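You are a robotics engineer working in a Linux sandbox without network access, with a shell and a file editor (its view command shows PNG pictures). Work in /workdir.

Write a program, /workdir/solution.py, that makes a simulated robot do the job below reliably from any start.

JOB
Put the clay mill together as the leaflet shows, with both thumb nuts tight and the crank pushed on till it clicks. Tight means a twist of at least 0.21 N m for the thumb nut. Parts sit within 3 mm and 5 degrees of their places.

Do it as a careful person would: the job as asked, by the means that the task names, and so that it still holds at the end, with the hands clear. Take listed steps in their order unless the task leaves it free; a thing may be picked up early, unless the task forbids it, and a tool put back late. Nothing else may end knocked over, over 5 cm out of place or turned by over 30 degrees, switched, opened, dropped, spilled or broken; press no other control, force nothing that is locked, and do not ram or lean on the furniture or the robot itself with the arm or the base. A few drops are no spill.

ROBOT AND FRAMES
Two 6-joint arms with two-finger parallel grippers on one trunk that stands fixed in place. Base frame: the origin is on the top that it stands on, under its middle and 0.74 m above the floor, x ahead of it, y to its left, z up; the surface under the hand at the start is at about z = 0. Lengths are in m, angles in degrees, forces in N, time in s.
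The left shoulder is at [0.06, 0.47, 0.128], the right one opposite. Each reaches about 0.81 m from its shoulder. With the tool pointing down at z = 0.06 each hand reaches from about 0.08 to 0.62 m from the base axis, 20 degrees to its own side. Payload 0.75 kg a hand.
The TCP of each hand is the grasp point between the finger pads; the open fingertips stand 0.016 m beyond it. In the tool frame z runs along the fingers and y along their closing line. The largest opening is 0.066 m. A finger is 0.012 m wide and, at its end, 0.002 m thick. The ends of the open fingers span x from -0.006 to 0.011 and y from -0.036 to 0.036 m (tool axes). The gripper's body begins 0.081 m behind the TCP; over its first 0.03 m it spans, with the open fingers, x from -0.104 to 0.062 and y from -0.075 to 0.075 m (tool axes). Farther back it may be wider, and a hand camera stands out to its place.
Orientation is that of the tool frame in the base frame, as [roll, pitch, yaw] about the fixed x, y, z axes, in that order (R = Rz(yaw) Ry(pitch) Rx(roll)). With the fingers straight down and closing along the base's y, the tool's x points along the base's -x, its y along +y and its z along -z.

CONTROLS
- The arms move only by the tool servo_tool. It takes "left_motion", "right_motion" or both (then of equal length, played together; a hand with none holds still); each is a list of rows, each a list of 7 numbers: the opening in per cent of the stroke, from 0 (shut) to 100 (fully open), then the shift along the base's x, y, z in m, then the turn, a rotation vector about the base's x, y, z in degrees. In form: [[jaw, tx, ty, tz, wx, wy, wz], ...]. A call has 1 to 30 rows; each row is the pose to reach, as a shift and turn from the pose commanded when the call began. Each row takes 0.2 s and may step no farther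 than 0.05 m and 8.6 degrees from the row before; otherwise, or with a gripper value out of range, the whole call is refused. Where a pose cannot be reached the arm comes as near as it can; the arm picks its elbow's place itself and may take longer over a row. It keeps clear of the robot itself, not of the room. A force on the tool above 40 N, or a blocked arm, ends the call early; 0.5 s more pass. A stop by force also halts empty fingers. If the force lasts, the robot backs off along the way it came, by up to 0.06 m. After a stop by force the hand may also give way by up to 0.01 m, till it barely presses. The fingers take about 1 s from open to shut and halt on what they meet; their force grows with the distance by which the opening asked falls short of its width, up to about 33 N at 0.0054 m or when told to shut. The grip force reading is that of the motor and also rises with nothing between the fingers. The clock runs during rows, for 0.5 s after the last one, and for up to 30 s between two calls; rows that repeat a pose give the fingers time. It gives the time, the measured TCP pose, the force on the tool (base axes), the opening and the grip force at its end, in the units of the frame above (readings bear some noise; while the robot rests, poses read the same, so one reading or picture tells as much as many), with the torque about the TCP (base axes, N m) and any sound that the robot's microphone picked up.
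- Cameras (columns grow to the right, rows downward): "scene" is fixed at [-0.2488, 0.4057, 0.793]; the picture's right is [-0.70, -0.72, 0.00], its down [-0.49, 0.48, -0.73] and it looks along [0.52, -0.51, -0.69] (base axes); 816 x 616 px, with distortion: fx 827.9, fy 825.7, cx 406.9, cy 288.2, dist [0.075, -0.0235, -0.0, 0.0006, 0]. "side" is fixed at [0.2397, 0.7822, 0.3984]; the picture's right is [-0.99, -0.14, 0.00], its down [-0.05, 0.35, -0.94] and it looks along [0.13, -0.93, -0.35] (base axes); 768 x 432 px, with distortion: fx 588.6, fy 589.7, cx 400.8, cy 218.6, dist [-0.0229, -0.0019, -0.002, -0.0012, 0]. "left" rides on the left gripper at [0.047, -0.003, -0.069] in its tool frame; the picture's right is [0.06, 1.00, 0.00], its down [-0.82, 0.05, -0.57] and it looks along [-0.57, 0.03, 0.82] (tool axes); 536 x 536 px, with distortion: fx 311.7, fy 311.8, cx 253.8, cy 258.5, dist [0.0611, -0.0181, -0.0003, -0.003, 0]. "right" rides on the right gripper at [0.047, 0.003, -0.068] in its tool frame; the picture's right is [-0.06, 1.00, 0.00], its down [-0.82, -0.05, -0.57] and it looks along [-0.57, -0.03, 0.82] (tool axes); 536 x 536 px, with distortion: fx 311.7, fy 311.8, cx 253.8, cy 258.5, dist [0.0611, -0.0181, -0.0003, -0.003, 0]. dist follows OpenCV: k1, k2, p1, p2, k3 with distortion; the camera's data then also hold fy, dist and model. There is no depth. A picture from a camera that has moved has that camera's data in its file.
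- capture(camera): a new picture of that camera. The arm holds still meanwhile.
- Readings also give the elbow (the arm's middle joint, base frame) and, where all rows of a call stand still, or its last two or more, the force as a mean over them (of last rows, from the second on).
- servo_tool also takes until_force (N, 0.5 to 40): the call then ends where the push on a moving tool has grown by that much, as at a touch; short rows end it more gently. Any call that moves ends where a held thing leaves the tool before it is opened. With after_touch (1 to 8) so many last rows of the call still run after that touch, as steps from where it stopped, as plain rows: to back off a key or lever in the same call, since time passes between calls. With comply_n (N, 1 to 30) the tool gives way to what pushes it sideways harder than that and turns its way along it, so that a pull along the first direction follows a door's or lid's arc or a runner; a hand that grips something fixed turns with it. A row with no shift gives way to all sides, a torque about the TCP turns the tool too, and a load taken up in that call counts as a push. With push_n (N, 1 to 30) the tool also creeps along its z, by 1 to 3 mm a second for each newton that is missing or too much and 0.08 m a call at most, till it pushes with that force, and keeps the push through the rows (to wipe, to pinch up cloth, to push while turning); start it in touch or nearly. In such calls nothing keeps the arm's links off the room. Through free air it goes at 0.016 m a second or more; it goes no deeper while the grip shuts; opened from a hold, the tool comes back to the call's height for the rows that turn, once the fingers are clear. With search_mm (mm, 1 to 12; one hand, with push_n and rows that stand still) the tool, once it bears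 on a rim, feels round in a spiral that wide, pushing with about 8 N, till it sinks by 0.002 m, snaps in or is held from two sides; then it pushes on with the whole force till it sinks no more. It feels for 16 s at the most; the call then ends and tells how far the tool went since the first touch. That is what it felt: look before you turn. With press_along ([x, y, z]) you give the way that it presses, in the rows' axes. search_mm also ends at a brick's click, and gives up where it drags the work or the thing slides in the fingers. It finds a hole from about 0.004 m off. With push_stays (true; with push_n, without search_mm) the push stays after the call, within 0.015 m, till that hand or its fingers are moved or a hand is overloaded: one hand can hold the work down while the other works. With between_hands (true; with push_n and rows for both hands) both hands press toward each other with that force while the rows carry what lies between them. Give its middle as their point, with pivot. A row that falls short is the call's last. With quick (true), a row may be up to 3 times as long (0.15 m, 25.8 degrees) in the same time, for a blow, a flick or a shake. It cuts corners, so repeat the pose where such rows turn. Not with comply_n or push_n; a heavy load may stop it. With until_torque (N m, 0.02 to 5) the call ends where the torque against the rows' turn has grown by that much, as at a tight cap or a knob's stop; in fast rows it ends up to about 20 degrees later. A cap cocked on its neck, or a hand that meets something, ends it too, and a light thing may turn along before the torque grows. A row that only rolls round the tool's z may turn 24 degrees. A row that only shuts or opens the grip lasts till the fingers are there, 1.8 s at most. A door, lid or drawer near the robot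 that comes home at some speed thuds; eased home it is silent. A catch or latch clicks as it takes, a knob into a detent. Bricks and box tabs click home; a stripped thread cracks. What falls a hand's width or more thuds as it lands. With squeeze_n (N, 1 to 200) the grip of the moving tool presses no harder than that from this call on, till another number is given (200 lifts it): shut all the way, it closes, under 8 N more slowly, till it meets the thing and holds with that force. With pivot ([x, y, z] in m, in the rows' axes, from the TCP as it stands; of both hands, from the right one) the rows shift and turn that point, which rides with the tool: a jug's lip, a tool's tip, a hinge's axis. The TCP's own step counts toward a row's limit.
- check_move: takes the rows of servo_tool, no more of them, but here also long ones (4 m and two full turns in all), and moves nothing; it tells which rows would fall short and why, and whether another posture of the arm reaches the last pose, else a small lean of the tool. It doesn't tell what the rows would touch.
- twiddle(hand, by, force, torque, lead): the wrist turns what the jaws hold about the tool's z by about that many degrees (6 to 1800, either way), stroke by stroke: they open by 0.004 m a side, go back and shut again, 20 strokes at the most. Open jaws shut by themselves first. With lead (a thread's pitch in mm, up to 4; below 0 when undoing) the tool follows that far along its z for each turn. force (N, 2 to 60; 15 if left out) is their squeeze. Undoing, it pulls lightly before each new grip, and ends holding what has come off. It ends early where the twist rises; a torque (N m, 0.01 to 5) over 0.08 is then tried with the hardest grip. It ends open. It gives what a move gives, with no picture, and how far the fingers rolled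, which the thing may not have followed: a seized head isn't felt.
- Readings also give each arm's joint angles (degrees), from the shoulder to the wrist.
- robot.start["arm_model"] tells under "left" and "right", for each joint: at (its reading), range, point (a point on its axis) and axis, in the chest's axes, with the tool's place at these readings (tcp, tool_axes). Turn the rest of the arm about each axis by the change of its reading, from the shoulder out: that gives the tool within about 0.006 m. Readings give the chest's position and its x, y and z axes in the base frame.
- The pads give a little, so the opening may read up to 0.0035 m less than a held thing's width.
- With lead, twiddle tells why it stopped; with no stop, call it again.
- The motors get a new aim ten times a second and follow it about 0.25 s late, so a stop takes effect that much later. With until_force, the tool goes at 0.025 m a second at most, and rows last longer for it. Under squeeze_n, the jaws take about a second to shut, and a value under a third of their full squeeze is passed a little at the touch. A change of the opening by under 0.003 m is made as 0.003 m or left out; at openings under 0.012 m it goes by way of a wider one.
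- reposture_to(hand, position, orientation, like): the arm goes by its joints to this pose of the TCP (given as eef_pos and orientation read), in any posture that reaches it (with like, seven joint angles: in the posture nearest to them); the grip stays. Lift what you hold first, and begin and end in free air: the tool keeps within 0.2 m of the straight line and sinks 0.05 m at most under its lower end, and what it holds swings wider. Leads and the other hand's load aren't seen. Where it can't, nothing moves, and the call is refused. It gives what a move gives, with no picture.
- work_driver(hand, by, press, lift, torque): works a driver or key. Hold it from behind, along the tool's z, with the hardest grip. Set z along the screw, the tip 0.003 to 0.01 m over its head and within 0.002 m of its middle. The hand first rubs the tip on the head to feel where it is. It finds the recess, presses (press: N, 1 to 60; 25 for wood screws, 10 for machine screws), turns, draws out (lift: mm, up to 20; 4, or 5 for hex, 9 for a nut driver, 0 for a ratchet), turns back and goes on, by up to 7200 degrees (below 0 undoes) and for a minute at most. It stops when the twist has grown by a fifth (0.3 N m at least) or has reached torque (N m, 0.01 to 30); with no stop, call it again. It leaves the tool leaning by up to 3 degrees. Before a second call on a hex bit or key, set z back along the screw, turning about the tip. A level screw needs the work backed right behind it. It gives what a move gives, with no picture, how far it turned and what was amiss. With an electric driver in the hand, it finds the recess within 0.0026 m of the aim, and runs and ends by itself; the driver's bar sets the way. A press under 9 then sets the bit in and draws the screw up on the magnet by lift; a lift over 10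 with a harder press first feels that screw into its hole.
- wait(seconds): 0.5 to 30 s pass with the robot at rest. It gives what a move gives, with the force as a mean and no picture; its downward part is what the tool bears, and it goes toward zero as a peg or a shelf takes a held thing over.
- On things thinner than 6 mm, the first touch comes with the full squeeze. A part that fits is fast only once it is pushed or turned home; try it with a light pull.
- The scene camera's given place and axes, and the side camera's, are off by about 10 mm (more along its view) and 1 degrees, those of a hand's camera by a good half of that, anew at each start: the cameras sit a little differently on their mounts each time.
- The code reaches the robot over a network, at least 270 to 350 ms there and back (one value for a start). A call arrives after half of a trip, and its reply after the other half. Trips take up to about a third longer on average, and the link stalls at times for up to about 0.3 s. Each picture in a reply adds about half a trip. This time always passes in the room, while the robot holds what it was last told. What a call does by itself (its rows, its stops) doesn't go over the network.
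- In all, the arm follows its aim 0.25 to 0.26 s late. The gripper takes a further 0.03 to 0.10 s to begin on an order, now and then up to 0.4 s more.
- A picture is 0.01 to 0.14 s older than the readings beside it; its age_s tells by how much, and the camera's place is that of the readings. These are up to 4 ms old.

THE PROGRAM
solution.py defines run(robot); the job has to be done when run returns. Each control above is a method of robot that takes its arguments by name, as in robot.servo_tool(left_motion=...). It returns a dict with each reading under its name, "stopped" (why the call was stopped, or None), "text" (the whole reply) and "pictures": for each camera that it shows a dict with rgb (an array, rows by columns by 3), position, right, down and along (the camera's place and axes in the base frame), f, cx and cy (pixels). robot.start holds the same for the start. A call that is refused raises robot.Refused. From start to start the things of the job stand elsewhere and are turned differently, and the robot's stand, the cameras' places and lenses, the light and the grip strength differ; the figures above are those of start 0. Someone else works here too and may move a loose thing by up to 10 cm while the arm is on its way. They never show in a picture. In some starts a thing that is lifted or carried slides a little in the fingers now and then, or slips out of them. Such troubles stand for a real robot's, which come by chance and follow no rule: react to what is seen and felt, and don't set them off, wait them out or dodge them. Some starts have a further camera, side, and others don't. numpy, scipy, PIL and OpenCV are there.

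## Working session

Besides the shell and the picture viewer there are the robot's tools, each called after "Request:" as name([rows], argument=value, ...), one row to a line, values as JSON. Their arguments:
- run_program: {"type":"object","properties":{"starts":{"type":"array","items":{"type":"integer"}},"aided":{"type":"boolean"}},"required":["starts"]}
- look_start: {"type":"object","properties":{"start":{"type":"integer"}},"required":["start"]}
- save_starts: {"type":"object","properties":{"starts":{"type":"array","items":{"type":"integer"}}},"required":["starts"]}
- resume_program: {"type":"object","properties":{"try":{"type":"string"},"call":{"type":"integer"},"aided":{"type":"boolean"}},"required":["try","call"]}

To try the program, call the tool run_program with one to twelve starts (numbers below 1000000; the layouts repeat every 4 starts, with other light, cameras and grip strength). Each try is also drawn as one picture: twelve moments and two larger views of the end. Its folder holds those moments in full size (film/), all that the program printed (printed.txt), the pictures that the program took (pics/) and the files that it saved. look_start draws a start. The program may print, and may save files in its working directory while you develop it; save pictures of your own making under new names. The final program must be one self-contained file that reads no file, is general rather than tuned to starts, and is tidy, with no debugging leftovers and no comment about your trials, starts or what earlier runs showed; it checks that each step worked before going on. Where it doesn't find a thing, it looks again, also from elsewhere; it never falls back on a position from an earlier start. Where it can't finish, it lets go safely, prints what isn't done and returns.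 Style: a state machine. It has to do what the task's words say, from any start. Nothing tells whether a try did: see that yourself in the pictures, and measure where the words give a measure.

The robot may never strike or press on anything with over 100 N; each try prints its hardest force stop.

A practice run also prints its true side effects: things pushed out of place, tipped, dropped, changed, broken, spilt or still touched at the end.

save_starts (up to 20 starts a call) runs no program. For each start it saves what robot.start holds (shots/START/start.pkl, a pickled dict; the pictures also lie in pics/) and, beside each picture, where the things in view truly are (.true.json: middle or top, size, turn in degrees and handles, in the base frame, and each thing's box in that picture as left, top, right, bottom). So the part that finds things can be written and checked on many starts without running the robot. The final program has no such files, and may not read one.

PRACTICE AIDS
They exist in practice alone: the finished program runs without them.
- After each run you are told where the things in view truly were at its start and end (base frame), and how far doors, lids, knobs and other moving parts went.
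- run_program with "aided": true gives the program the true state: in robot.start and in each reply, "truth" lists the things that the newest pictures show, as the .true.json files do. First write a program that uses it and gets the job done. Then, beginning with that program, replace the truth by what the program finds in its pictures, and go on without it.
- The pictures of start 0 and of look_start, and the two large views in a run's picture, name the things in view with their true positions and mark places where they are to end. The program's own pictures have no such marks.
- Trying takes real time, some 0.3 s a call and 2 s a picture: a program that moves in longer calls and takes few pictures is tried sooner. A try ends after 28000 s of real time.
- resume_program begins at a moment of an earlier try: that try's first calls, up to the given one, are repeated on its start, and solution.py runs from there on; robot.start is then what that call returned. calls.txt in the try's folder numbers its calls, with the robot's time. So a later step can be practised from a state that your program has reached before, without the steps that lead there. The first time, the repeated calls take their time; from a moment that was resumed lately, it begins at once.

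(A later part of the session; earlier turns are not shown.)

Request:
run_program(starts=[500,501,502,503,504,505,506,507,508,509,510,511], aided=false)

```text
start 500: the program ran to its end; ended at 3427 s after 1319 calls; force stops 0; side effects: none; picture: runs/032_start500/film.png
truly, at the start (base frame, m): brass bearing middle [0.176, 0.042, 0.011], turned -87.0 degrees; middle bearing middle [0.275, 0.046, 0.019], turned -86.0 degrees; top bearing middle [0.222, 0.229, 0.016], turned -65.0 degrees; bridge bar middle [0.407, -0.039, 0.006], turned -61.0 degrees; brass bearing middle [0.252, 0.093, 0.011], turned -103.0 degrees; middle bearing middle [0.202, 0.146, 0.019], turned -111.0 degrees; top bearing middle [0.36, 0.093, 0.016], turned -87.0 degrees; bridge bar middle [0.446, 0.063, 0.006], turned -116.0 degrees; drive roller middle [0.224, -0.4, 0.026], turned 33.0 degrees; top roller middle [0.286, -0.347, 0.026], turned -147.0 degrees; feed guide middle [0.405, -0.466, 0.009], turned -87.0 degrees; thumb nut middle [0.362, 0.146, 0.007], turned -82.0 degrees; thumb nut middle [0.507, 0.219, 0.007], turned -103.0 degrees; crank middle [0.435, -0.275, 0.01], turned 6.0 degrees; roller rest middle [0.252, -0.369, 0.014], turned -57.0 degrees; leaflet middle [0.679, -0.054, 0.133], turned -93.0 degrees
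truly, at the end (base frame, m): brass bearing middle [0.28, -0.192, 0.061], turned -90.0 degrees; middle bearing middle [0.28, -0.028, 0.091], turned 90.0 degrees; top bearing middle [0.28, -0.028, 0.126], turned 90.0 degrees; bridge bar middle [0.279, -0.192, 0.149], turned -90.0 degrees; brass bearing middle [0.28, -0.028, 0.061], turned -90.0 degrees; middle bearing middle [0.28, -0.192, 0.091], turned 90.0 degrees; top bearing middle [0.28, -0.192, 0.126], turned 90.0 degrees; bridge bar middle [0.279, -0.029, 0.149], turned 90.0 degrees; drive roller middle [0.28, -0.12, 0.072], turned 0.0 degrees; top roller middle [0.28, -0.111, 0.11], turned 180.0 degrees; feed guide middle [0.233, -0.111, 0.094], turned -90.0 degrees; thumb nut middle [0.258, -0.192, 0.162], turned 11.0 degrees; thumb nut middle [0.258, -0.028, 0.162], turned 92.0 degrees; crank middle [0.279, -0.244, 0.049], turned 179.0 degrees; pegged heart middle [0.284, 0.401, 0.016], turned -92.0 degrees; pegged star middle [0.343, 0.457, 0.016], turned -85.0 degrees
The clay mill is put together.

start 501: the program ran to its end; ended at 2922 s after 1186 calls; force stops 0; side effects: none; picture: runs/032_start501/film.png
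truly, at the start (base frame, m): brass bearing middle [0.15, 0.116, 0.011], turned -64.0 degrees; middle bearing middle [0.221, 0.222, 0.019], turned -113.0 degrees; top bearing middle [0.286, 0.373, 0.016], turned -80.0 degrees; bridge bar middle [0.412, 0.182, 0.006], turned -65.0 degrees; brass bearing middle [0.279, 0.148, 0.011], turned -116.0 degrees; middle bearing middle [0.296, 0.226, 0.019], turned -101.0 degrees; top bearing middle [0.226, 0.311, 0.016], turned -86.0 degrees; bridge bar middle [0.379, 0.242, 0.006], turned -78.0 degrees; drive roller middle [0.199, -0.317, 0.026], turned -14.0 degrees; top roller middle [0.281, -0.327, 0.026], turned 166.0 degrees; feed guide middle [0.447, -0.34, 0.009], turned -85.0 degrees; thumb nut middle [0.345, 0.298, 0.007], turned -67.0 degrees; thumb nut middle [0.432, 0.317, 0.007], turned -96.0 degrees; crank middle [0.436, -0.129, 0.01], turned -12.0 degrees; roller rest middle [0.241, -0.317, 0.014], turned -104.0 degrees; header sign middle [0.225, -0.695, 0.044], turned 0.0 degrees
truly, at the end (base frame, m): brass bearing middle [0.28, -0.092, 0.061], turned -90.0 degrees; middle bearing middle [0.28, -0.092, 0.091], turned 90.0 degrees; top bearing middle [0.28, -0.092, 0.126], turned 90.0 degrees; bridge bar middle [0.279, 0.072, 0.149], turned -89.0 degrees; brass bearing middle [0.28, 0.072, 0.061], turned -90.0 degrees; middle bearing middle [0.28, 0.072, 0.091], turned -90.0 degrees; top bearing middle [0.28, 0.072, 0.126], turned -90.0 degrees; bridge bar middle [0.279, -0.092, 0.149], turned 90.0 degrees; drive roller middle [0.281, -0.02, 0.072], turned 0.0 degrees; top roller middle [0.281, -0.011, 0.11], turned 0.0 degrees; feed guide middle [0.233, -0.01, 0.094], turned -90.0 degrees; thumb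 nut middle [0.258, -0.092, 0.162], turned 12.0 degrees; thumb nut middle [0.258, 0.072, 0.162], turned 28.0 degrees; crank middle [0.281, -0.144, 0.049], turned 177.0 degrees; pegged heart middle [0.284, 0.501, 0.016], turned -92.0 degrees; pegged bear middle [0.23, 0.501, 0.016], turned -84.0 degrees
Setback at bridge bar (left), in APPROACH: it doesn't lie where it was seen
The clay mill is put together.

start 502: the program ran to its end; ended at 2920 s after 1167 calls; force stops 0; side effects: none; picture: runs/032_start502/film.png
truly, at the start (base frame, m): brass bearing middle [0.114, 0.137, 0.011], turned -129.0 degrees; middle bearing middle [0.307, 0.167, 0.019], turned -103.0 degrees; top bearing middle [0.165, 0.321, 0.016], turned -93.0 degrees; bridge bar middle [0.419, 0.072, 0.006], turned -55.0 degrees; brass bearing middle [0.192, 0.131, 0.011], turned -111.0 degrees; middle bearing middle [0.211, 0.235, 0.019], turned -104.0 degrees; top bearing middle [0.296, 0.31, 0.016], turned -94.0 degrees; bridge bar middle [0.382, 0.236, 0.006], turned -61.0 degrees; drive roller middle [0.119, -0.24, 0.026], turned 5.0 degrees; top roller middle [0.199, -0.222, 0.026], turned -175.0 degrees; feed guide middle [0.44, -0.34, 0.009], turned -60.0 degrees; thumb nut middle [0.46, 0.203, 0.007], turned -88.0 degrees; thumb nut middle [0.362, 0.369, 0.007], turned -123.0 degrees; crank middle [0.501, -0.158, 0.01], turned 1.0 degrees; pegged star middle [0.343, 0.501, 0.016], turned -97.0 degrees; pegged heart middle [0.284, 0.501, 0.016], turned -92.0 degrees
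truly, at the end (base frame, m): brass bearing middle [0.28, -0.092, 0.061], turned 90.0 degrees; middle bearing middle [0.28, 0.072, 0.091], turned -90.0 degrees; top bearing middle [0.28, 0.072, 0.126], turned -90.0 degrees; bridge bar middle [0.279, 0.072, 0.149], turned -90.0 degrees; brass bearing middle [0.28, 0.072, 0.061], turned -90.0 degrees; middle bearing middle [0.28, -0.092, 0.091], turned 90.0 degrees; top bearing middle [0.28, -0.092, 0.126], turned 90.0 degrees; bridge bar middle [0.279, -0.093, 0.149], turned 90.0 degrees; drive roller middle [0.28, -0.02, 0.072], turned 0.0 degrees; top roller middle [0.28, -0.011, 0.11], turned -180.0 degrees; feed guide middle [0.233, -0.01, 0.094], turned -90.0 degrees; thumb nut middle [0.258, 0.072, 0.162], turned -10.0 degrees; thumb nut middle [0.258, -0.092, 0.162], turned -6.0 degrees; crank middle [0.28, -0.144, 0.049], turned 179.0 degrees; pegged heart middle [0.284, 0.501, 0.016], turned -92.0 degrees; pegged bear middle [0.23, 0.501, 0.016], turned -84.0 degrees
The clay mill is put together.

start 503: the program ran to its end; ended at 2790 s after 1111 calls; force stops 0; side effects: none; picture: runs/032_start503/film.png
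truly, at the start (base frame, m): brass bearing middle [0.123, 0.081, 0.011], turned -116.0 degrees; middle bearing middle [0.22, 0.206, 0.019], turned -116.0 degrees; top bearing middle [0.154, 0.226, 0.016], turned -86.0 degrees; bridge bar middle [0.364, 0.189, 0.006], turned -66.0 degrees; brass bearing middle [0.288, 0.176, 0.011], turned -85.0 degrees; middle bearing middle [0.304, 0.248, 0.019], turned -115.0 degrees; top bearing middle [0.243, 0.344, 0.016], turned -102.0 degrees; bridge bar middle [0.404, 0.267, 0.006], turned -99.0 degrees; drive roller middle [0.246, -0.313, 0.026], turned 1.0 degrees; top roller middle [0.327, -0.302, 0.026], turned -179.0 degrees; feed guide middle [0.401, -0.322, 0.009], turned -89.0 degrees; thumb nut middle [0.458, 0.193, 0.007], turned -81.0 degrees; thumb nut middle [0.474, 0.25, 0.007], turned -59.0 degrees; crank middle [0.454, -0.153, 0.01], turned 20.0 degrees; roller rest middle [0.286, -0.302, 0.014], turned -89.0 degrees; header sign middle [0.225, -0.695, 0.044], turned 0.0 degrees
truly, at the end (base frame, m): brass bearing middle [0.28, -0.092, 0.061], turned 90.0 degrees; middle bearing middle [0.28, 0.072, 0.091], turned -90.0 degrees; top bearing middle [0.28, 0.072, 0.126], turned -90.0 degrees; bridge bar middle [0.28, 0.073, 0.149], turned -90.0 degrees; brass bearing middle [0.28, 0.072, 0.061], turned -90.0 degrees; middle bearing middle [0.28, -0.092, 0.091], turned 90.0 degrees; top bearing middle [0.28, -0.092, 0.126], turned 90.0 degrees; bridge bar middle [0.279, -0.092, 0.149], turned 90.0 degrees; drive roller middle [0.28, -0.02, 0.072], turned 0.0 degrees; top roller middle [0.28, -0.01, 0.11], turned 180.0 degrees; feed guide middle [0.233, -0.01, 0.094], turned -90.0 degrees; thumb nut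 middle [0.258, -0.092, 0.162], turned 73.0 degrees; thumb nut middle [0.258, 0.072, 0.162], turned 180.0 degrees; crank middle [0.28, -0.144, 0.049], turned 1.0 degrees; pegged heart middle [0.284, 0.501, 0.016], turned -92.0 degrees; pegged bear middle [0.23, 0.501, 0.016], turned -84.0 degrees
The clay mill is put together.

start 504: the program ran to its end; ended at 3190 s after 1247 calls; force stops 0; side effects: none; picture: runs/032_start504/film.png
truly, at the start (base frame, m): brass bearing middle [0.176, 0.042, 0.011], turned -87.0 degrees; middle bearing middle [0.275, 0.046, 0.019], turned -86.0 degrees; top bearing middle [0.222, 0.229, 0.016], turned -65.0 degrees; bridge bar middle [0.407, -0.039, 0.006], turned -61.0 degrees; brass bearing middle [0.252, 0.093, 0.011], turned -103.0 degrees; middle bearing middle [0.202, 0.146, 0.019], turned -111.0 degrees; top bearing middle [0.36, 0.093, 0.016], turned -87.0 degrees; bridge bar middle [0.446, 0.063, 0.006], turned -116.0 degrees; drive roller middle [0.224, -0.4, 0.026], turned 33.0 degrees; top roller middle [0.286, -0.347, 0.026], turned -147.0 degrees; feed guide middle [0.405, -0.466, 0.009], turned -87.0 degrees; thumb nut middle [0.362, 0.146, 0.007], turned -82.0 degrees; thumb nut middle [0.507, 0.219, 0.007], turned -103.0 degrees; crank middle [0.435, -0.275, 0.01], turned 6.0 degrees; roller rest middle [0.252, -0.369, 0.014], turned -57.0 degrees; leaflet middle [0.679, -0.054, 0.133], turned -93.0 degrees
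truly, at the end (base frame, m): brass bearing middle [0.28, -0.192, 0.061], turned -90.0 degrees; middle bearing middle [0.28, -0.028, 0.091], turned 90.0 degrees; top bearing middle [0.28, -0.028, 0.126], turned 90.0 degrees; bridge bar middle [0.28, -0.192, 0.149], turned -90.0 degrees; brass bearing middle [0.28, -0.028, 0.061], turned -90.0 degrees; middle bearing middle [0.28, -0.192, 0.091], turned 90.0 degrees; top bearing middle [0.28, -0.192, 0.126], turned 90.0 degrees; bridge bar middle [0.28, -0.029, 0.149], turned 90.0 degrees; drive roller middle [0.28, -0.12, 0.072], turned 0.0 degrees; top roller middle [0.28, -0.111, 0.11], turned 180.0 degrees; feed guide middle [0.233, -0.111, 0.094], turned -90.0 degrees; thumb nut middle [0.258, -0.192, 0.162], turned -170.0 degrees; thumb nut middle [0.258, -0.028, 0.162], turned 117.0 degrees; crank middle [0.28, -0.244, 0.049], turned 177.0 degrees; pegged heart middle [0.284, 0.401, 0.016], turned -92.0 degrees; pegged bear middle [0.23, 0.401, 0.016], turned -84.0 degrees
The clay mill is put together.

start 505: the program ran to its end; ended at 3070 s after 1172 calls; force stops 0; side effects: none; picture: runs/032_start505/film.png
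truly, at the start (base frame, m): brass bearing middle [0.15, 0.116, 0.011], turned -64.0 degrees; middle bearing middle [0.221, 0.222, 0.019], turned -113.0 degrees; top bearing middle [0.286, 0.373, 0.016], turned -80.0 degrees; bridge bar middle [0.412, 0.182, 0.006], turned -65.0 degrees; brass bearing middle [0.279, 0.148, 0.011], turned -116.0 degrees; middle bearing middle [0.296, 0.226, 0.019], turned -101.0 degrees; top bearing middle [0.226, 0.311, 0.016], turned -86.0 degrees; bridge bar middle [0.379, 0.242, 0.006], turned -78.0 degrees; drive roller middle [0.199, -0.317, 0.026], turned -14.0 degrees; top roller middle [0.281, -0.327, 0.026], turned 166.0 degrees; feed guide middle [0.447, -0.34, 0.009], turned -85.0 degrees; thumb nut middle [0.345, 0.298, 0.007], turned -67.0 degrees; thumb nut middle [0.432, 0.317, 0.007], turned -96.0 degrees; crank middle [0.436, -0.129, 0.01], turned -12.0 degrees; pegged star middle [0.343, 0.501, 0.016], turned -97.0 degrees; minute hand middle [0.446, 0.48, 0.006], turned -90.0 degrees
truly, at the end (base frame, m): brass bearing middle [0.28, -0.092, 0.061], turned -90.0 degrees; middle bearing middle [0.28, -0.092, 0.091], turned 90.0 degrees; top bearing middle [0.28, -0.092, 0.126], turned 90.0 degrees; bridge bar middle [0.279, 0.073, 0.149], turned -90.0 degrees; brass bearing middle [0.28, 0.072, 0.061], turned -90.0 degrees; middle bearing middle [0.28, 0.072, 0.091], turned -90.0 degrees; top bearing middle [0.28, 0.072, 0.126], turned -90.0 degrees; bridge bar middle [0.28, -0.092, 0.149], turned 90.0 degrees; drive roller middle [0.28, -0.02, 0.072], turned 0.0 degrees; top roller middle [0.28, -0.01, 0.11], turned -180.0 degrees; feed guide middle [0.233, -0.01, 0.094], turned -90.0 degrees; thumb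 nut middle [0.258, -0.092, 0.162], turned 1.0 degrees; thumb nut middle [0.258, 0.072, 0.162], turned 13.0 degrees; crank middle [0.28, -0.144, 0.049], turned 4.0 degrees; pegged heart middle [0.284, 0.501, 0.016], turned -92.0 degrees; pegged bear middle [0.23, 0.501, 0.016], turned -84.0 degrees
The clay mill is put together.

start 506: the program ran to its end; ended at 2972 s after 1205 calls; force stops 0; side effects: none; picture: runs/032_start506/film.png
truly, at the start (base frame, m): brass bearing middle [0.114, 0.137, 0.011], turned -129.0 degrees; middle bearing middle [0.307, 0.167, 0.019], turned -103.0 degrees; top bearing middle [0.165, 0.321, 0.016], turned -93.0 degrees; bridge bar middle [0.419, 0.072, 0.006], turned -55.0 degrees; brass bearing middle [0.192, 0.131, 0.011], turned -111.0 degrees; middle bearing middle [0.211, 0.235, 0.019], turned -104.0 degrees; top bearing middle [0.296, 0.31, 0.016], turned -94.0 degrees; bridge bar middle [0.382, 0.236, 0.006], turned -61.0 degrees; drive roller middle [0.119, -0.24, 0.026], turned 5.0 degrees; top roller middle [0.199, -0.222, 0.026], turned -175.0 degrees; feed guide middle [0.44, -0.34, 0.009], turned -60.0 degrees; thumb nut middle [0.46, 0.203, 0.007], turned -88.0 degrees; thumb nut middle [0.362, 0.369, 0.007], turned -123.0 degrees; crank middle [0.501, -0.158, 0.01], turned 1.0 degrees; header sign middle [0.225, -0.695, 0.044], turned 0.0 degrees; pegged heart middle [0.284, 0.501, 0.016], turned -92.0 degrees
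truly, at the end (base frame, m): brass bearing middle [0.28, -0.092, 0.061], turned 90.0 degrees; middle bearing middle [0.28, 0.072, 0.091], turned -90.0 degrees; top bearing middle [0.28, 0.072, 0.126], turned -90.0 degrees; bridge bar middle [0.28, 0.073, 0.149], turned -90.0 degrees; brass bearing middle [0.28, 0.072, 0.061], turned -90.0 degrees; middle bearing middle [0.28, -0.092, 0.091], turned 90.0 degrees; top bearing middle [0.28, -0.092, 0.126], turned 90.0 degrees; bridge bar middle [0.279, -0.092, 0.149], turned 90.0 degrees; drive roller middle [0.28, -0.02, 0.072], turned 0.0 degrees; top roller middle [0.28, -0.01, 0.11], turned 180.0 degrees; feed guide middle [0.233, -0.01, 0.094], turned -90.0 degrees; thumb nut middle [0.258, 0.072, 0.162], turned 84.0 degrees; thumb nut middle [0.258, -0.092, 0.162], turned 30.0 degrees; crank middle [0.28, -0.144, 0.049], turned 179.0 degrees; pegged heart middle [0.284, 0.501, 0.016], turned -92.0 degrees; pegged bear middle [0.23, 0.501, 0.016], turned -84.0 degrees
Setback at top bearing (right), in APPROACH: it doesn't lie where it was seen
Setback at top bearing (right), in GRASP: the left arm stopped on its way: stopped in row 7 (left hand): the held thing left the tool; the commanded pose is now the measured one
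The clay mill is put together.

start 507: the program ran to its end; ended at 2826 s after 1098 calls; force stops 0; side effects: none; picture: runs/032_start507/film.png
truly, at the start (base frame, m): brass bearing middle [0.123, 0.081, 0.011], turned -116.0 degrees; middle bearing middle [0.22, 0.206, 0.019], turned -116.0 degrees; top bearing middle [0.154, 0.226, 0.016], turned -86.0 degrees; bridge bar middle [0.364, 0.189, 0.006], turned -66.0 degrees; brass bearing middle [0.288, 0.176, 0.011], turned -85.0 degrees; middle bearing middle [0.304, 0.248, 0.019], turned -115.0 degrees; top bearing middle [0.243, 0.344, 0.016], turned -102.0 degrees; bridge bar middle [0.404, 0.267, 0.006], turned -99.0 degrees; drive roller middle [0.246, -0.313, 0.026], turned 1.0 degrees; top roller middle [0.327, -0.302, 0.026], turned -179.0 degrees; feed guide middle [0.401, -0.322, 0.009], turned -89.0 degrees; thumb nut middle [0.458, 0.193, 0.007], turned -81.0 degrees; thumb nut middle [0.474, 0.25, 0.007], turned -59.0 degrees; crank middle [0.454, -0.153, 0.01], turned 20.0 degrees; roller rest middle [0.286, -0.302, 0.014], turned -89.0 degrees; pegged star middle [0.343, 0.501, 0.016], turned -97.0 degrees
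truly, at the end (base frame, m): brass bearing middle [0.28, -0.092, 0.061], turned 90.0 degrees; middle bearing middle [0.28, 0.072, 0.091], turned -90.0 degrees; top bearing middle [0.28, 0.072, 0.126], turned -90.0 degrees; bridge bar middle [0.279, 0.072, 0.149], turned -90.0 degrees; brass bearing middle [0.28, 0.072, 0.061], turned -90.0 degrees; middle bearing middle [0.28, -0.092, 0.091], turned 90.0 degrees; top bearing middle [0.28, -0.092, 0.126], turned 90.0 degrees; bridge bar middle [0.28, -0.093, 0.149], turned 90.0 degrees; drive roller middle [0.28, -0.02, 0.072], turned 0.0 degrees; top roller middle [0.28, -0.01, 0.11], turned 180.0 degrees; feed guide middle [0.233, -0.01, 0.094], turned -90.0 degrees; thumb nut middle [0.258, -0.092, 0.162], turned 58.0 degrees; thumb nut middle [0.258, 0.072, 0.162], turned -168.0 degrees; crank middle [0.28, -0.144, 0.049], turned 4.0 degrees; pegged heart middle [0.284, 0.501, 0.016], turned -92.0 degrees; pegged bear middle [0.23, 0.501, 0.016], turned -84.0 degrees
The clay mill is put together.

start 508: the program ran to its end; ended at 3312 s after 1276 calls; force stops 0; side effects: none; picture: runs/032_start508/film.png
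truly, at the start (base frame, m): brass bearing middle [0.176, 0.042, 0.011], turned -87.0 degrees; middle bearing middle [0.275, 0.046, 0.019], turned -86.0 degrees; top bearing middle [0.222, 0.229, 0.016], turned -65.0 degrees; bridge bar middle [0.407, -0.039, 0.006], turned -61.0 degrees; brass bearing middle [0.252, 0.093, 0.011], turned -103.0 degrees; middle bearing middle [0.202, 0.146, 0.019], turned -111.0 degrees; top bearing middle [0.36, 0.093, 0.016], turned -87.0 degrees; bridge bar middle [0.446, 0.063, 0.006], turned -116.0 degrees; drive roller middle [0.224, -0.4, 0.026], turned 33.0 degrees; top roller middle [0.286, -0.347, 0.026], turned -147.0 degrees; feed guide middle [0.405, -0.466, 0.009], turned -87.0 degrees; thumb nut middle [0.362, 0.146, 0.007], turned -82.0 degrees; thumb nut middle [0.507, 0.219, 0.007], turned -103.0 degrees; crank middle [0.435, -0.275, 0.01], turned 6.0 degrees; roller rest middle [0.252, -0.369, 0.014], turned -57.0 degrees; pegged heart middle [0.284, 0.401, 0.016], turned -92.0 degrees
truly, at the end (base frame, m): brass bearing middle [0.28, -0.192, 0.061], turned -90.0 degrees; middle bearing middle [0.28, -0.028, 0.091], turned 90.0 degrees; top bearing middle [0.28, -0.028, 0.126], turned 90.0 degrees; bridge bar middle [0.279, -0.193, 0.149], turned -90.0 degrees; brass bearing middle [0.28, -0.028, 0.061], turned -90.0 degrees; middle bearing middle [0.28, -0.192, 0.091], turned 90.0 degrees; top bearing middle [0.28, -0.192, 0.126], turned 90.0 degrees; bridge bar middle [0.279, -0.028, 0.149], turned 90.0 degrees; drive roller middle [0.28, -0.12, 0.072], turned 0.0 degrees; top roller middle [0.28, -0.111, 0.11], turned 180.0 degrees; feed guide middle [0.233, -0.11, 0.094], turned -90.0 degrees;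 thumb nut middle [0.258, -0.192, 0.162], turned 20.0 degrees; thumb nut middle [0.258, -0.028, 0.162], turned 123.0 degrees; crank middle [0.28, -0.244, 0.049], turned 177.0 degrees; pegged heart middle [0.284, 0.401, 0.016], turned -92.0 degrees; pegged bear middle [0.23, 0.401, 0.016], turned -84.0 degrees
Setback at middle bearing (right), in APPROACH: it doesn't lie where it was seen
The clay mill is put together.

start 509: the program ran to its end; ended at 3364 s after 1336 calls; force stops 0; side effects: none; picture: runs/032_start509/film.png
truly, at the start (base frame, m): brass bearing middle [0.15, 0.116, 0.011], turned -64.0 degrees; middle bearing middle [0.221, 0.222, 0.019], turned -113.0 degrees; top bearing middle [0.286, 0.373, 0.016], turned -80.0 degrees; bridge bar middle [0.412, 0.182, 0.006], turned -65.0 degrees; brass bearing middle [0.279, 0.148, 0.011], turned -116.0 degrees; middle bearing middle [0.296, 0.226, 0.019], turned -101.0 degrees; top bearing middle [0.226, 0.311, 0.016], turned -86.0 degrees; bridge bar middle [0.379, 0.242, 0.006], turned -78.0 degrees; drive roller middle [0.199, -0.317, 0.026], turned -14.0 degrees; top roller middle [0.281, -0.327, 0.026], turned 166.0 degrees; feed guide middle [0.447, -0.34, 0.009], turned -85.0 degrees; thumb nut middle [0.345, 0.298, 0.007], turned -67.0 degrees; thumb nut middle [0.432, 0.317, 0.007], turned -96.0 degrees; crank middle [0.436, -0.129, 0.01], turned -12.0 degrees; pegged star middle [0.343, 0.501, 0.016], turned -97.0 degrees; pegged heart middle [0.284, 0.501, 0.016], turned -92.0 degrees
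truly, at the end (base frame, m): brass bearing middle [0.28, -0.092, 0.061], turned 90.0 degrees; middle bearing middle [0.28, -0.092, 0.091], turned 90.0 degrees; top bearing middle [0.28, -0.092, 0.126], turned 90.0 degrees; bridge bar middle [0.279, 0.072, 0.149], turned -90.0 degrees; brass bearing middle [0.28, 0.072, 0.061], turned -90.0 degrees; middle bearing middle [0.28, 0.072, 0.091], turned -90.0 degrees; top bearing middle [0.28, 0.072, 0.126], turned -90.0 degrees; bridge bar middle [0.28, -0.092, 0.149], turned 90.0 degrees; drive roller middle [0.28, -0.02, 0.072], turned 0.0 degrees; top roller middle [0.28, -0.01, 0.11], turned 180.0 degrees; feed guide middle [0.233, -0.01, 0.094], turned -90.0 degrees; thumb nut middle [0.258, -0.092, 0.162], turned 0.0 degrees; thumb nut middle [0.258, 0.072, 0.162], turned 38.0 degrees; crank middle [0.28, -0.144, 0.049], turned 178.0 degrees; pegged heart middle [0.284, 0.501, 0.016], turned -92.0 degrees; pegged bear middle [0.23, 0.501, 0.016], turned -84.0 degrees
Setback at brass bearing (right), in GRASP: it doesn't lie where it was seen
Setback at top bearing (right), in APPROACH: it doesn't lie where it was seen
The clay mill is put together.

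start 510: the program ran to its end; ended at 3119 s after 1258 calls; force stops 0; side effects: none; picture: runs/032_start510/film.png
truly, at the start (base frame, m): brass bearing middle [0.114, 0.137, 0.011], turned -129.0 degrees; middle bearing middle [0.307, 0.167, 0.019], turned -103.0 degrees; top bearing middle [0.165, 0.321, 0.016], turned -93.0 degrees; bridge bar middle [0.419, 0.072, 0.006], turned -55.0 degrees; brass bearing middle [0.192, 0.131, 0.011], turned -111.0 degrees; middle bearing middle [0.211, 0.235, 0.019], turned -104.0 degrees; top bearing middle [0.296, 0.31, 0.016], turned -94.0 degrees; bridge bar middle [0.382, 0.236, 0.006], turned -61.0 degrees; drive roller middle [0.119, -0.24, 0.026], turned 5.0 degrees; top roller middle [0.199, -0.222, 0.026], turned -175.0 degrees; feed guide middle [0.44, -0.34, 0.009], turned -60.0 degrees; thumb nut middle [0.46, 0.203, 0.007], turned -88.0 degrees; thumb nut middle [0.362, 0.369, 0.007], turned -123.0 degrees; crank middle [0.501, -0.158, 0.01], turned 1.0 degrees; pegged star middle [0.343, 0.501, 0.016], turned -97.0 degrees; minute hand middle [0.446, 0.48, 0.006], turned -90.0 degrees
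truly, at the end (base frame, m): brass bearing middle [0.28, -0.092, 0.061], turned -90.0 degrees; middle bearing middle [0.28, 0.072, 0.091], turned -90.0 degrees; top bearing middle [0.28, 0.072, 0.126], turned -90.0 degrees; bridge bar middle [0.279, 0.072, 0.149], turned -90.0 degrees; brass bearing middle [0.28, 0.072, 0.061], turned -90.0 degrees; middle bearing middle [0.28, -0.092, 0.091], turned 90.0 degrees; top bearing middle [0.28, -0.092, 0.126], turned 90.0 degrees; bridge bar middle [0.279, -0.093, 0.149], turned 90.0 degrees; drive roller middle [0.28, -0.02, 0.072], turned 0.0 degrees; top roller middle [0.28, -0.011, 0.11], turned -180.0 degrees; feed guide middle [0.233, -0.01, 0.094], turned -90.0 degrees; thumb nut middle [0.258, 0.072, 0.162], turned 66.0 degrees; thumb nut middle [0.258, -0.092, 0.162], turned -43.0 degrees; crank middle [0.28, -0.144, 0.049], turned 178.0 degrees; pegged heart middle [0.284, 0.501, 0.016], turned -92.0 degrees; pegged bear middle [0.23, 0.501, 0.016], turned -84.0 degrees
Setback at brass bearing (right), in GRASP: it doesn't lie where it was seen
Setback at brass bearing (right), in SET_DOWN: the left arm stopped on its way: stopped in row 5 (left hand): the held thing left the tool; the commanded pose is now the measured one
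The clay mill is put together.

start 511: the program ran to its end; ended at 3296 s after 1311 calls; force stops 0; side effects: none; picture: runs/032_start511/film.png
truly, at the start (base frame, m): brass bearing middle [0.123, 0.081, 0.011], turned -116.0 degrees; middle bearing middle [0.22, 0.206, 0.019], turned -116.0 degrees; top bearing middle [0.154, 0.226, 0.016], turned -86.0 degrees; bridge bar middle [0.364, 0.189, 0.006], turned -66.0 degrees; brass bearing middle [0.288, 0.176, 0.011], turned -85.0 degrees; middle bearing middle [0.304, 0.248, 0.019], turned -115.0 degrees; top bearing middle [0.243, 0.344, 0.016], turned -102.0 degrees; bridge bar middle [0.404, 0.267, 0.006], turned -99.0 degrees; drive roller middle [0.246, -0.313, 0.026], turned 1.0 degrees; top roller middle [0.327, -0.302, 0.026], turned -179.0 degrees; feed guide middle [0.401, -0.322, 0.009], turned -89.0 degrees; thumb nut middle [0.458, 0.193, 0.007], turned -81.0 degrees; thumb nut middle [0.474, 0.25, 0.007], turned -59.0 degrees; crank middle [0.454, -0.153, 0.01], turned 20.0 degrees; roller rest middle [0.286, -0.302, 0.014], turned -89.0 degrees; header sign middle [0.225, -0.695, 0.044], turned 0.0 degrees
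truly, at the end (base frame, m): brass bearing middle [0.28, -0.092, 0.061], turned 90.0 degrees; middle bearing middle [0.28, 0.072, 0.091], turned -90.0 degrees; top bearing middle [0.28, 0.072, 0.126], turned 90.0 degrees; bridge bar middle [0.279, 0.072, 0.149], turned -90.0 degrees; brass bearing middle [0.28, 0.072, 0.061], turned 90.0 degrees; middle bearing middle [0.28, -0.092, 0.091], turned 90.0 degrees; top bearing middle [0.28, -0.092, 0.126], turned 90.0 degrees; bridge bar middle [0.28, -0.092, 0.149], turned 90.0 degrees; drive roller middle [0.28, -0.02, 0.072], turned 0.0 degrees; top roller middle [0.281, -0.01, 0.11], turned 0.0 degrees; feed guide middle [0.233, -0.01, 0.094], turned -90.0 degrees; thumb nut middle [0.258, -0.092, 0.162], turned 42.0 degrees; thumb nut middle [0.258, 0.072, 0.162], turned 176.0 degrees; crank middle [0.281, -0.144, 0.049], turned 4.0 degrees; pegged heart middle [0.284, 0.501, 0.016], turned -92.0 degrees; pegged star middle [0.343, 0.501, 0.016], turned -97.0 degrees
Setback at top bearing (right), in SET_DOWN: the left arm stopped on its way: stopped in row 9 (left hand): the force on the tool changed by as much as was asked; the commanded pose now lies on the row's line, as far along as the tool got
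Setback at bridge bar (left), in GRASP: the left arm stopped on its way: stopped in row 8 (left hand): the held thing left the tool; the commanded pose is now the measured one
Setback at bridge bar (left), in GRASP: the fingers don't get down beside it
Setback at thumb nut (left), in GRASP: the fingers don't get down beside it
The clay mill is put together.
```

View /workdir/runs/032_start511/film.png

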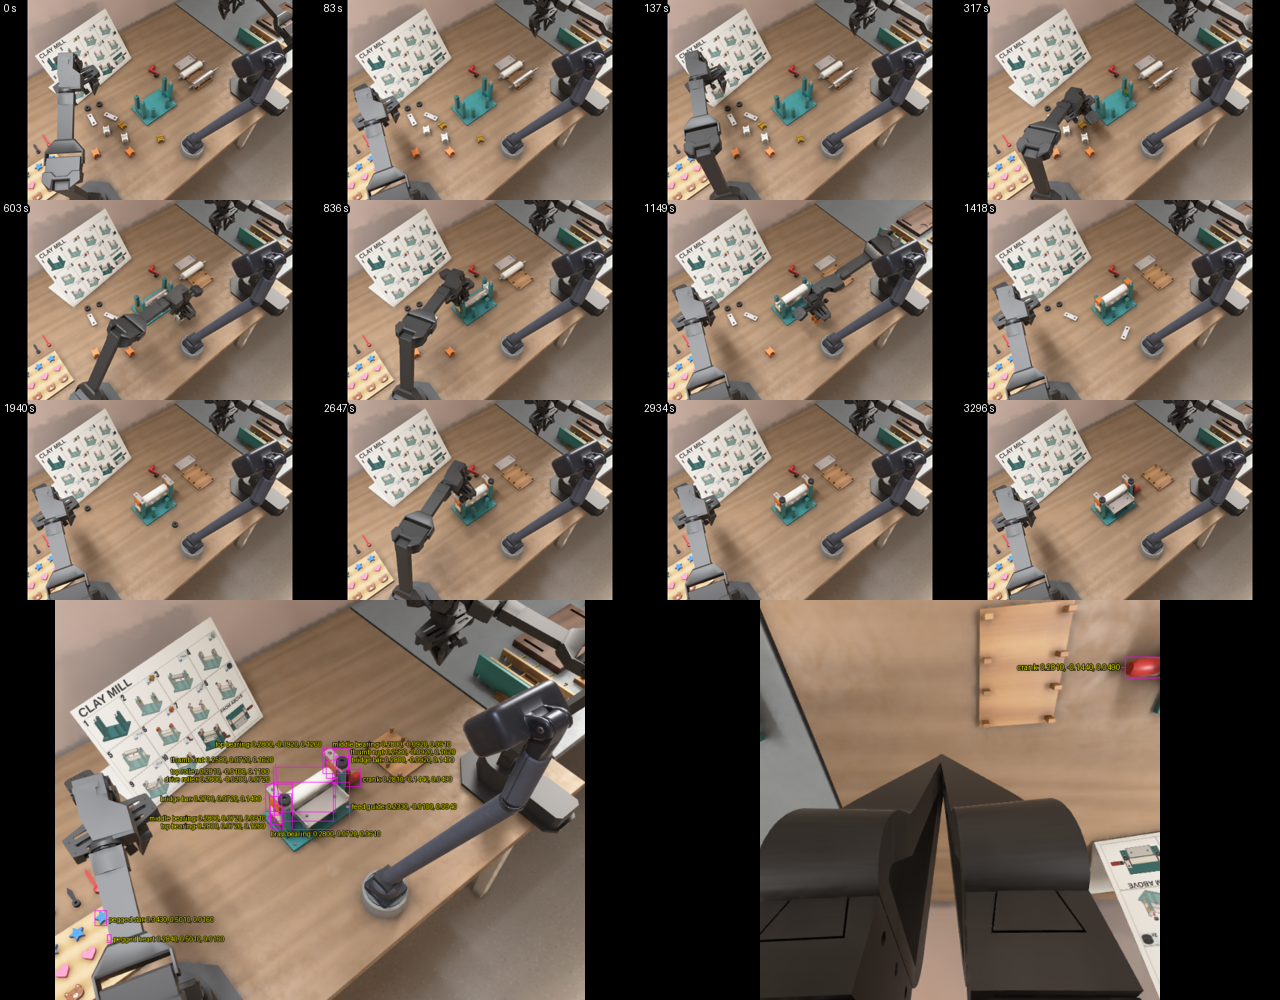

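```bash
cd /workdir && cmp solution.py runs/032_start511/solution.py && echo "same file as ran" && tail -4 solution.py && grep -c "^Setback" runs/032_start5*/printed.txt
```

```text
same file as ran


def run(robot):
    Job(robot).run()
runs/032_start500/printed.txt:0
runs/032_start501/printed.txt:1
runs/032_start502/printed.txt:0
runs/032_start503/printed.txt:0
runs/032_start504/printed.txt:0
runs/032_start505/printed.txt:0
runs/032_start506/printed.txt:2
runs/032_start507/printed.txt:0
runs/032_start508/printed.txt:1
runs/032_start509/printed.txt:2
runs/032_start510/printed.txt:2
runs/032_start511/printed.txt:4
```

```bash
cd /workdir && cmp solution.py bak/final_032.py && echo same && python3 -m py_compile solution.py && echo compiles && wc -l solution.py && grep -nE "open\(|pickle|np\.load|imread|imwrite|truth" solution.py | head
```

```text
same
compiles
2218 solution.py
```

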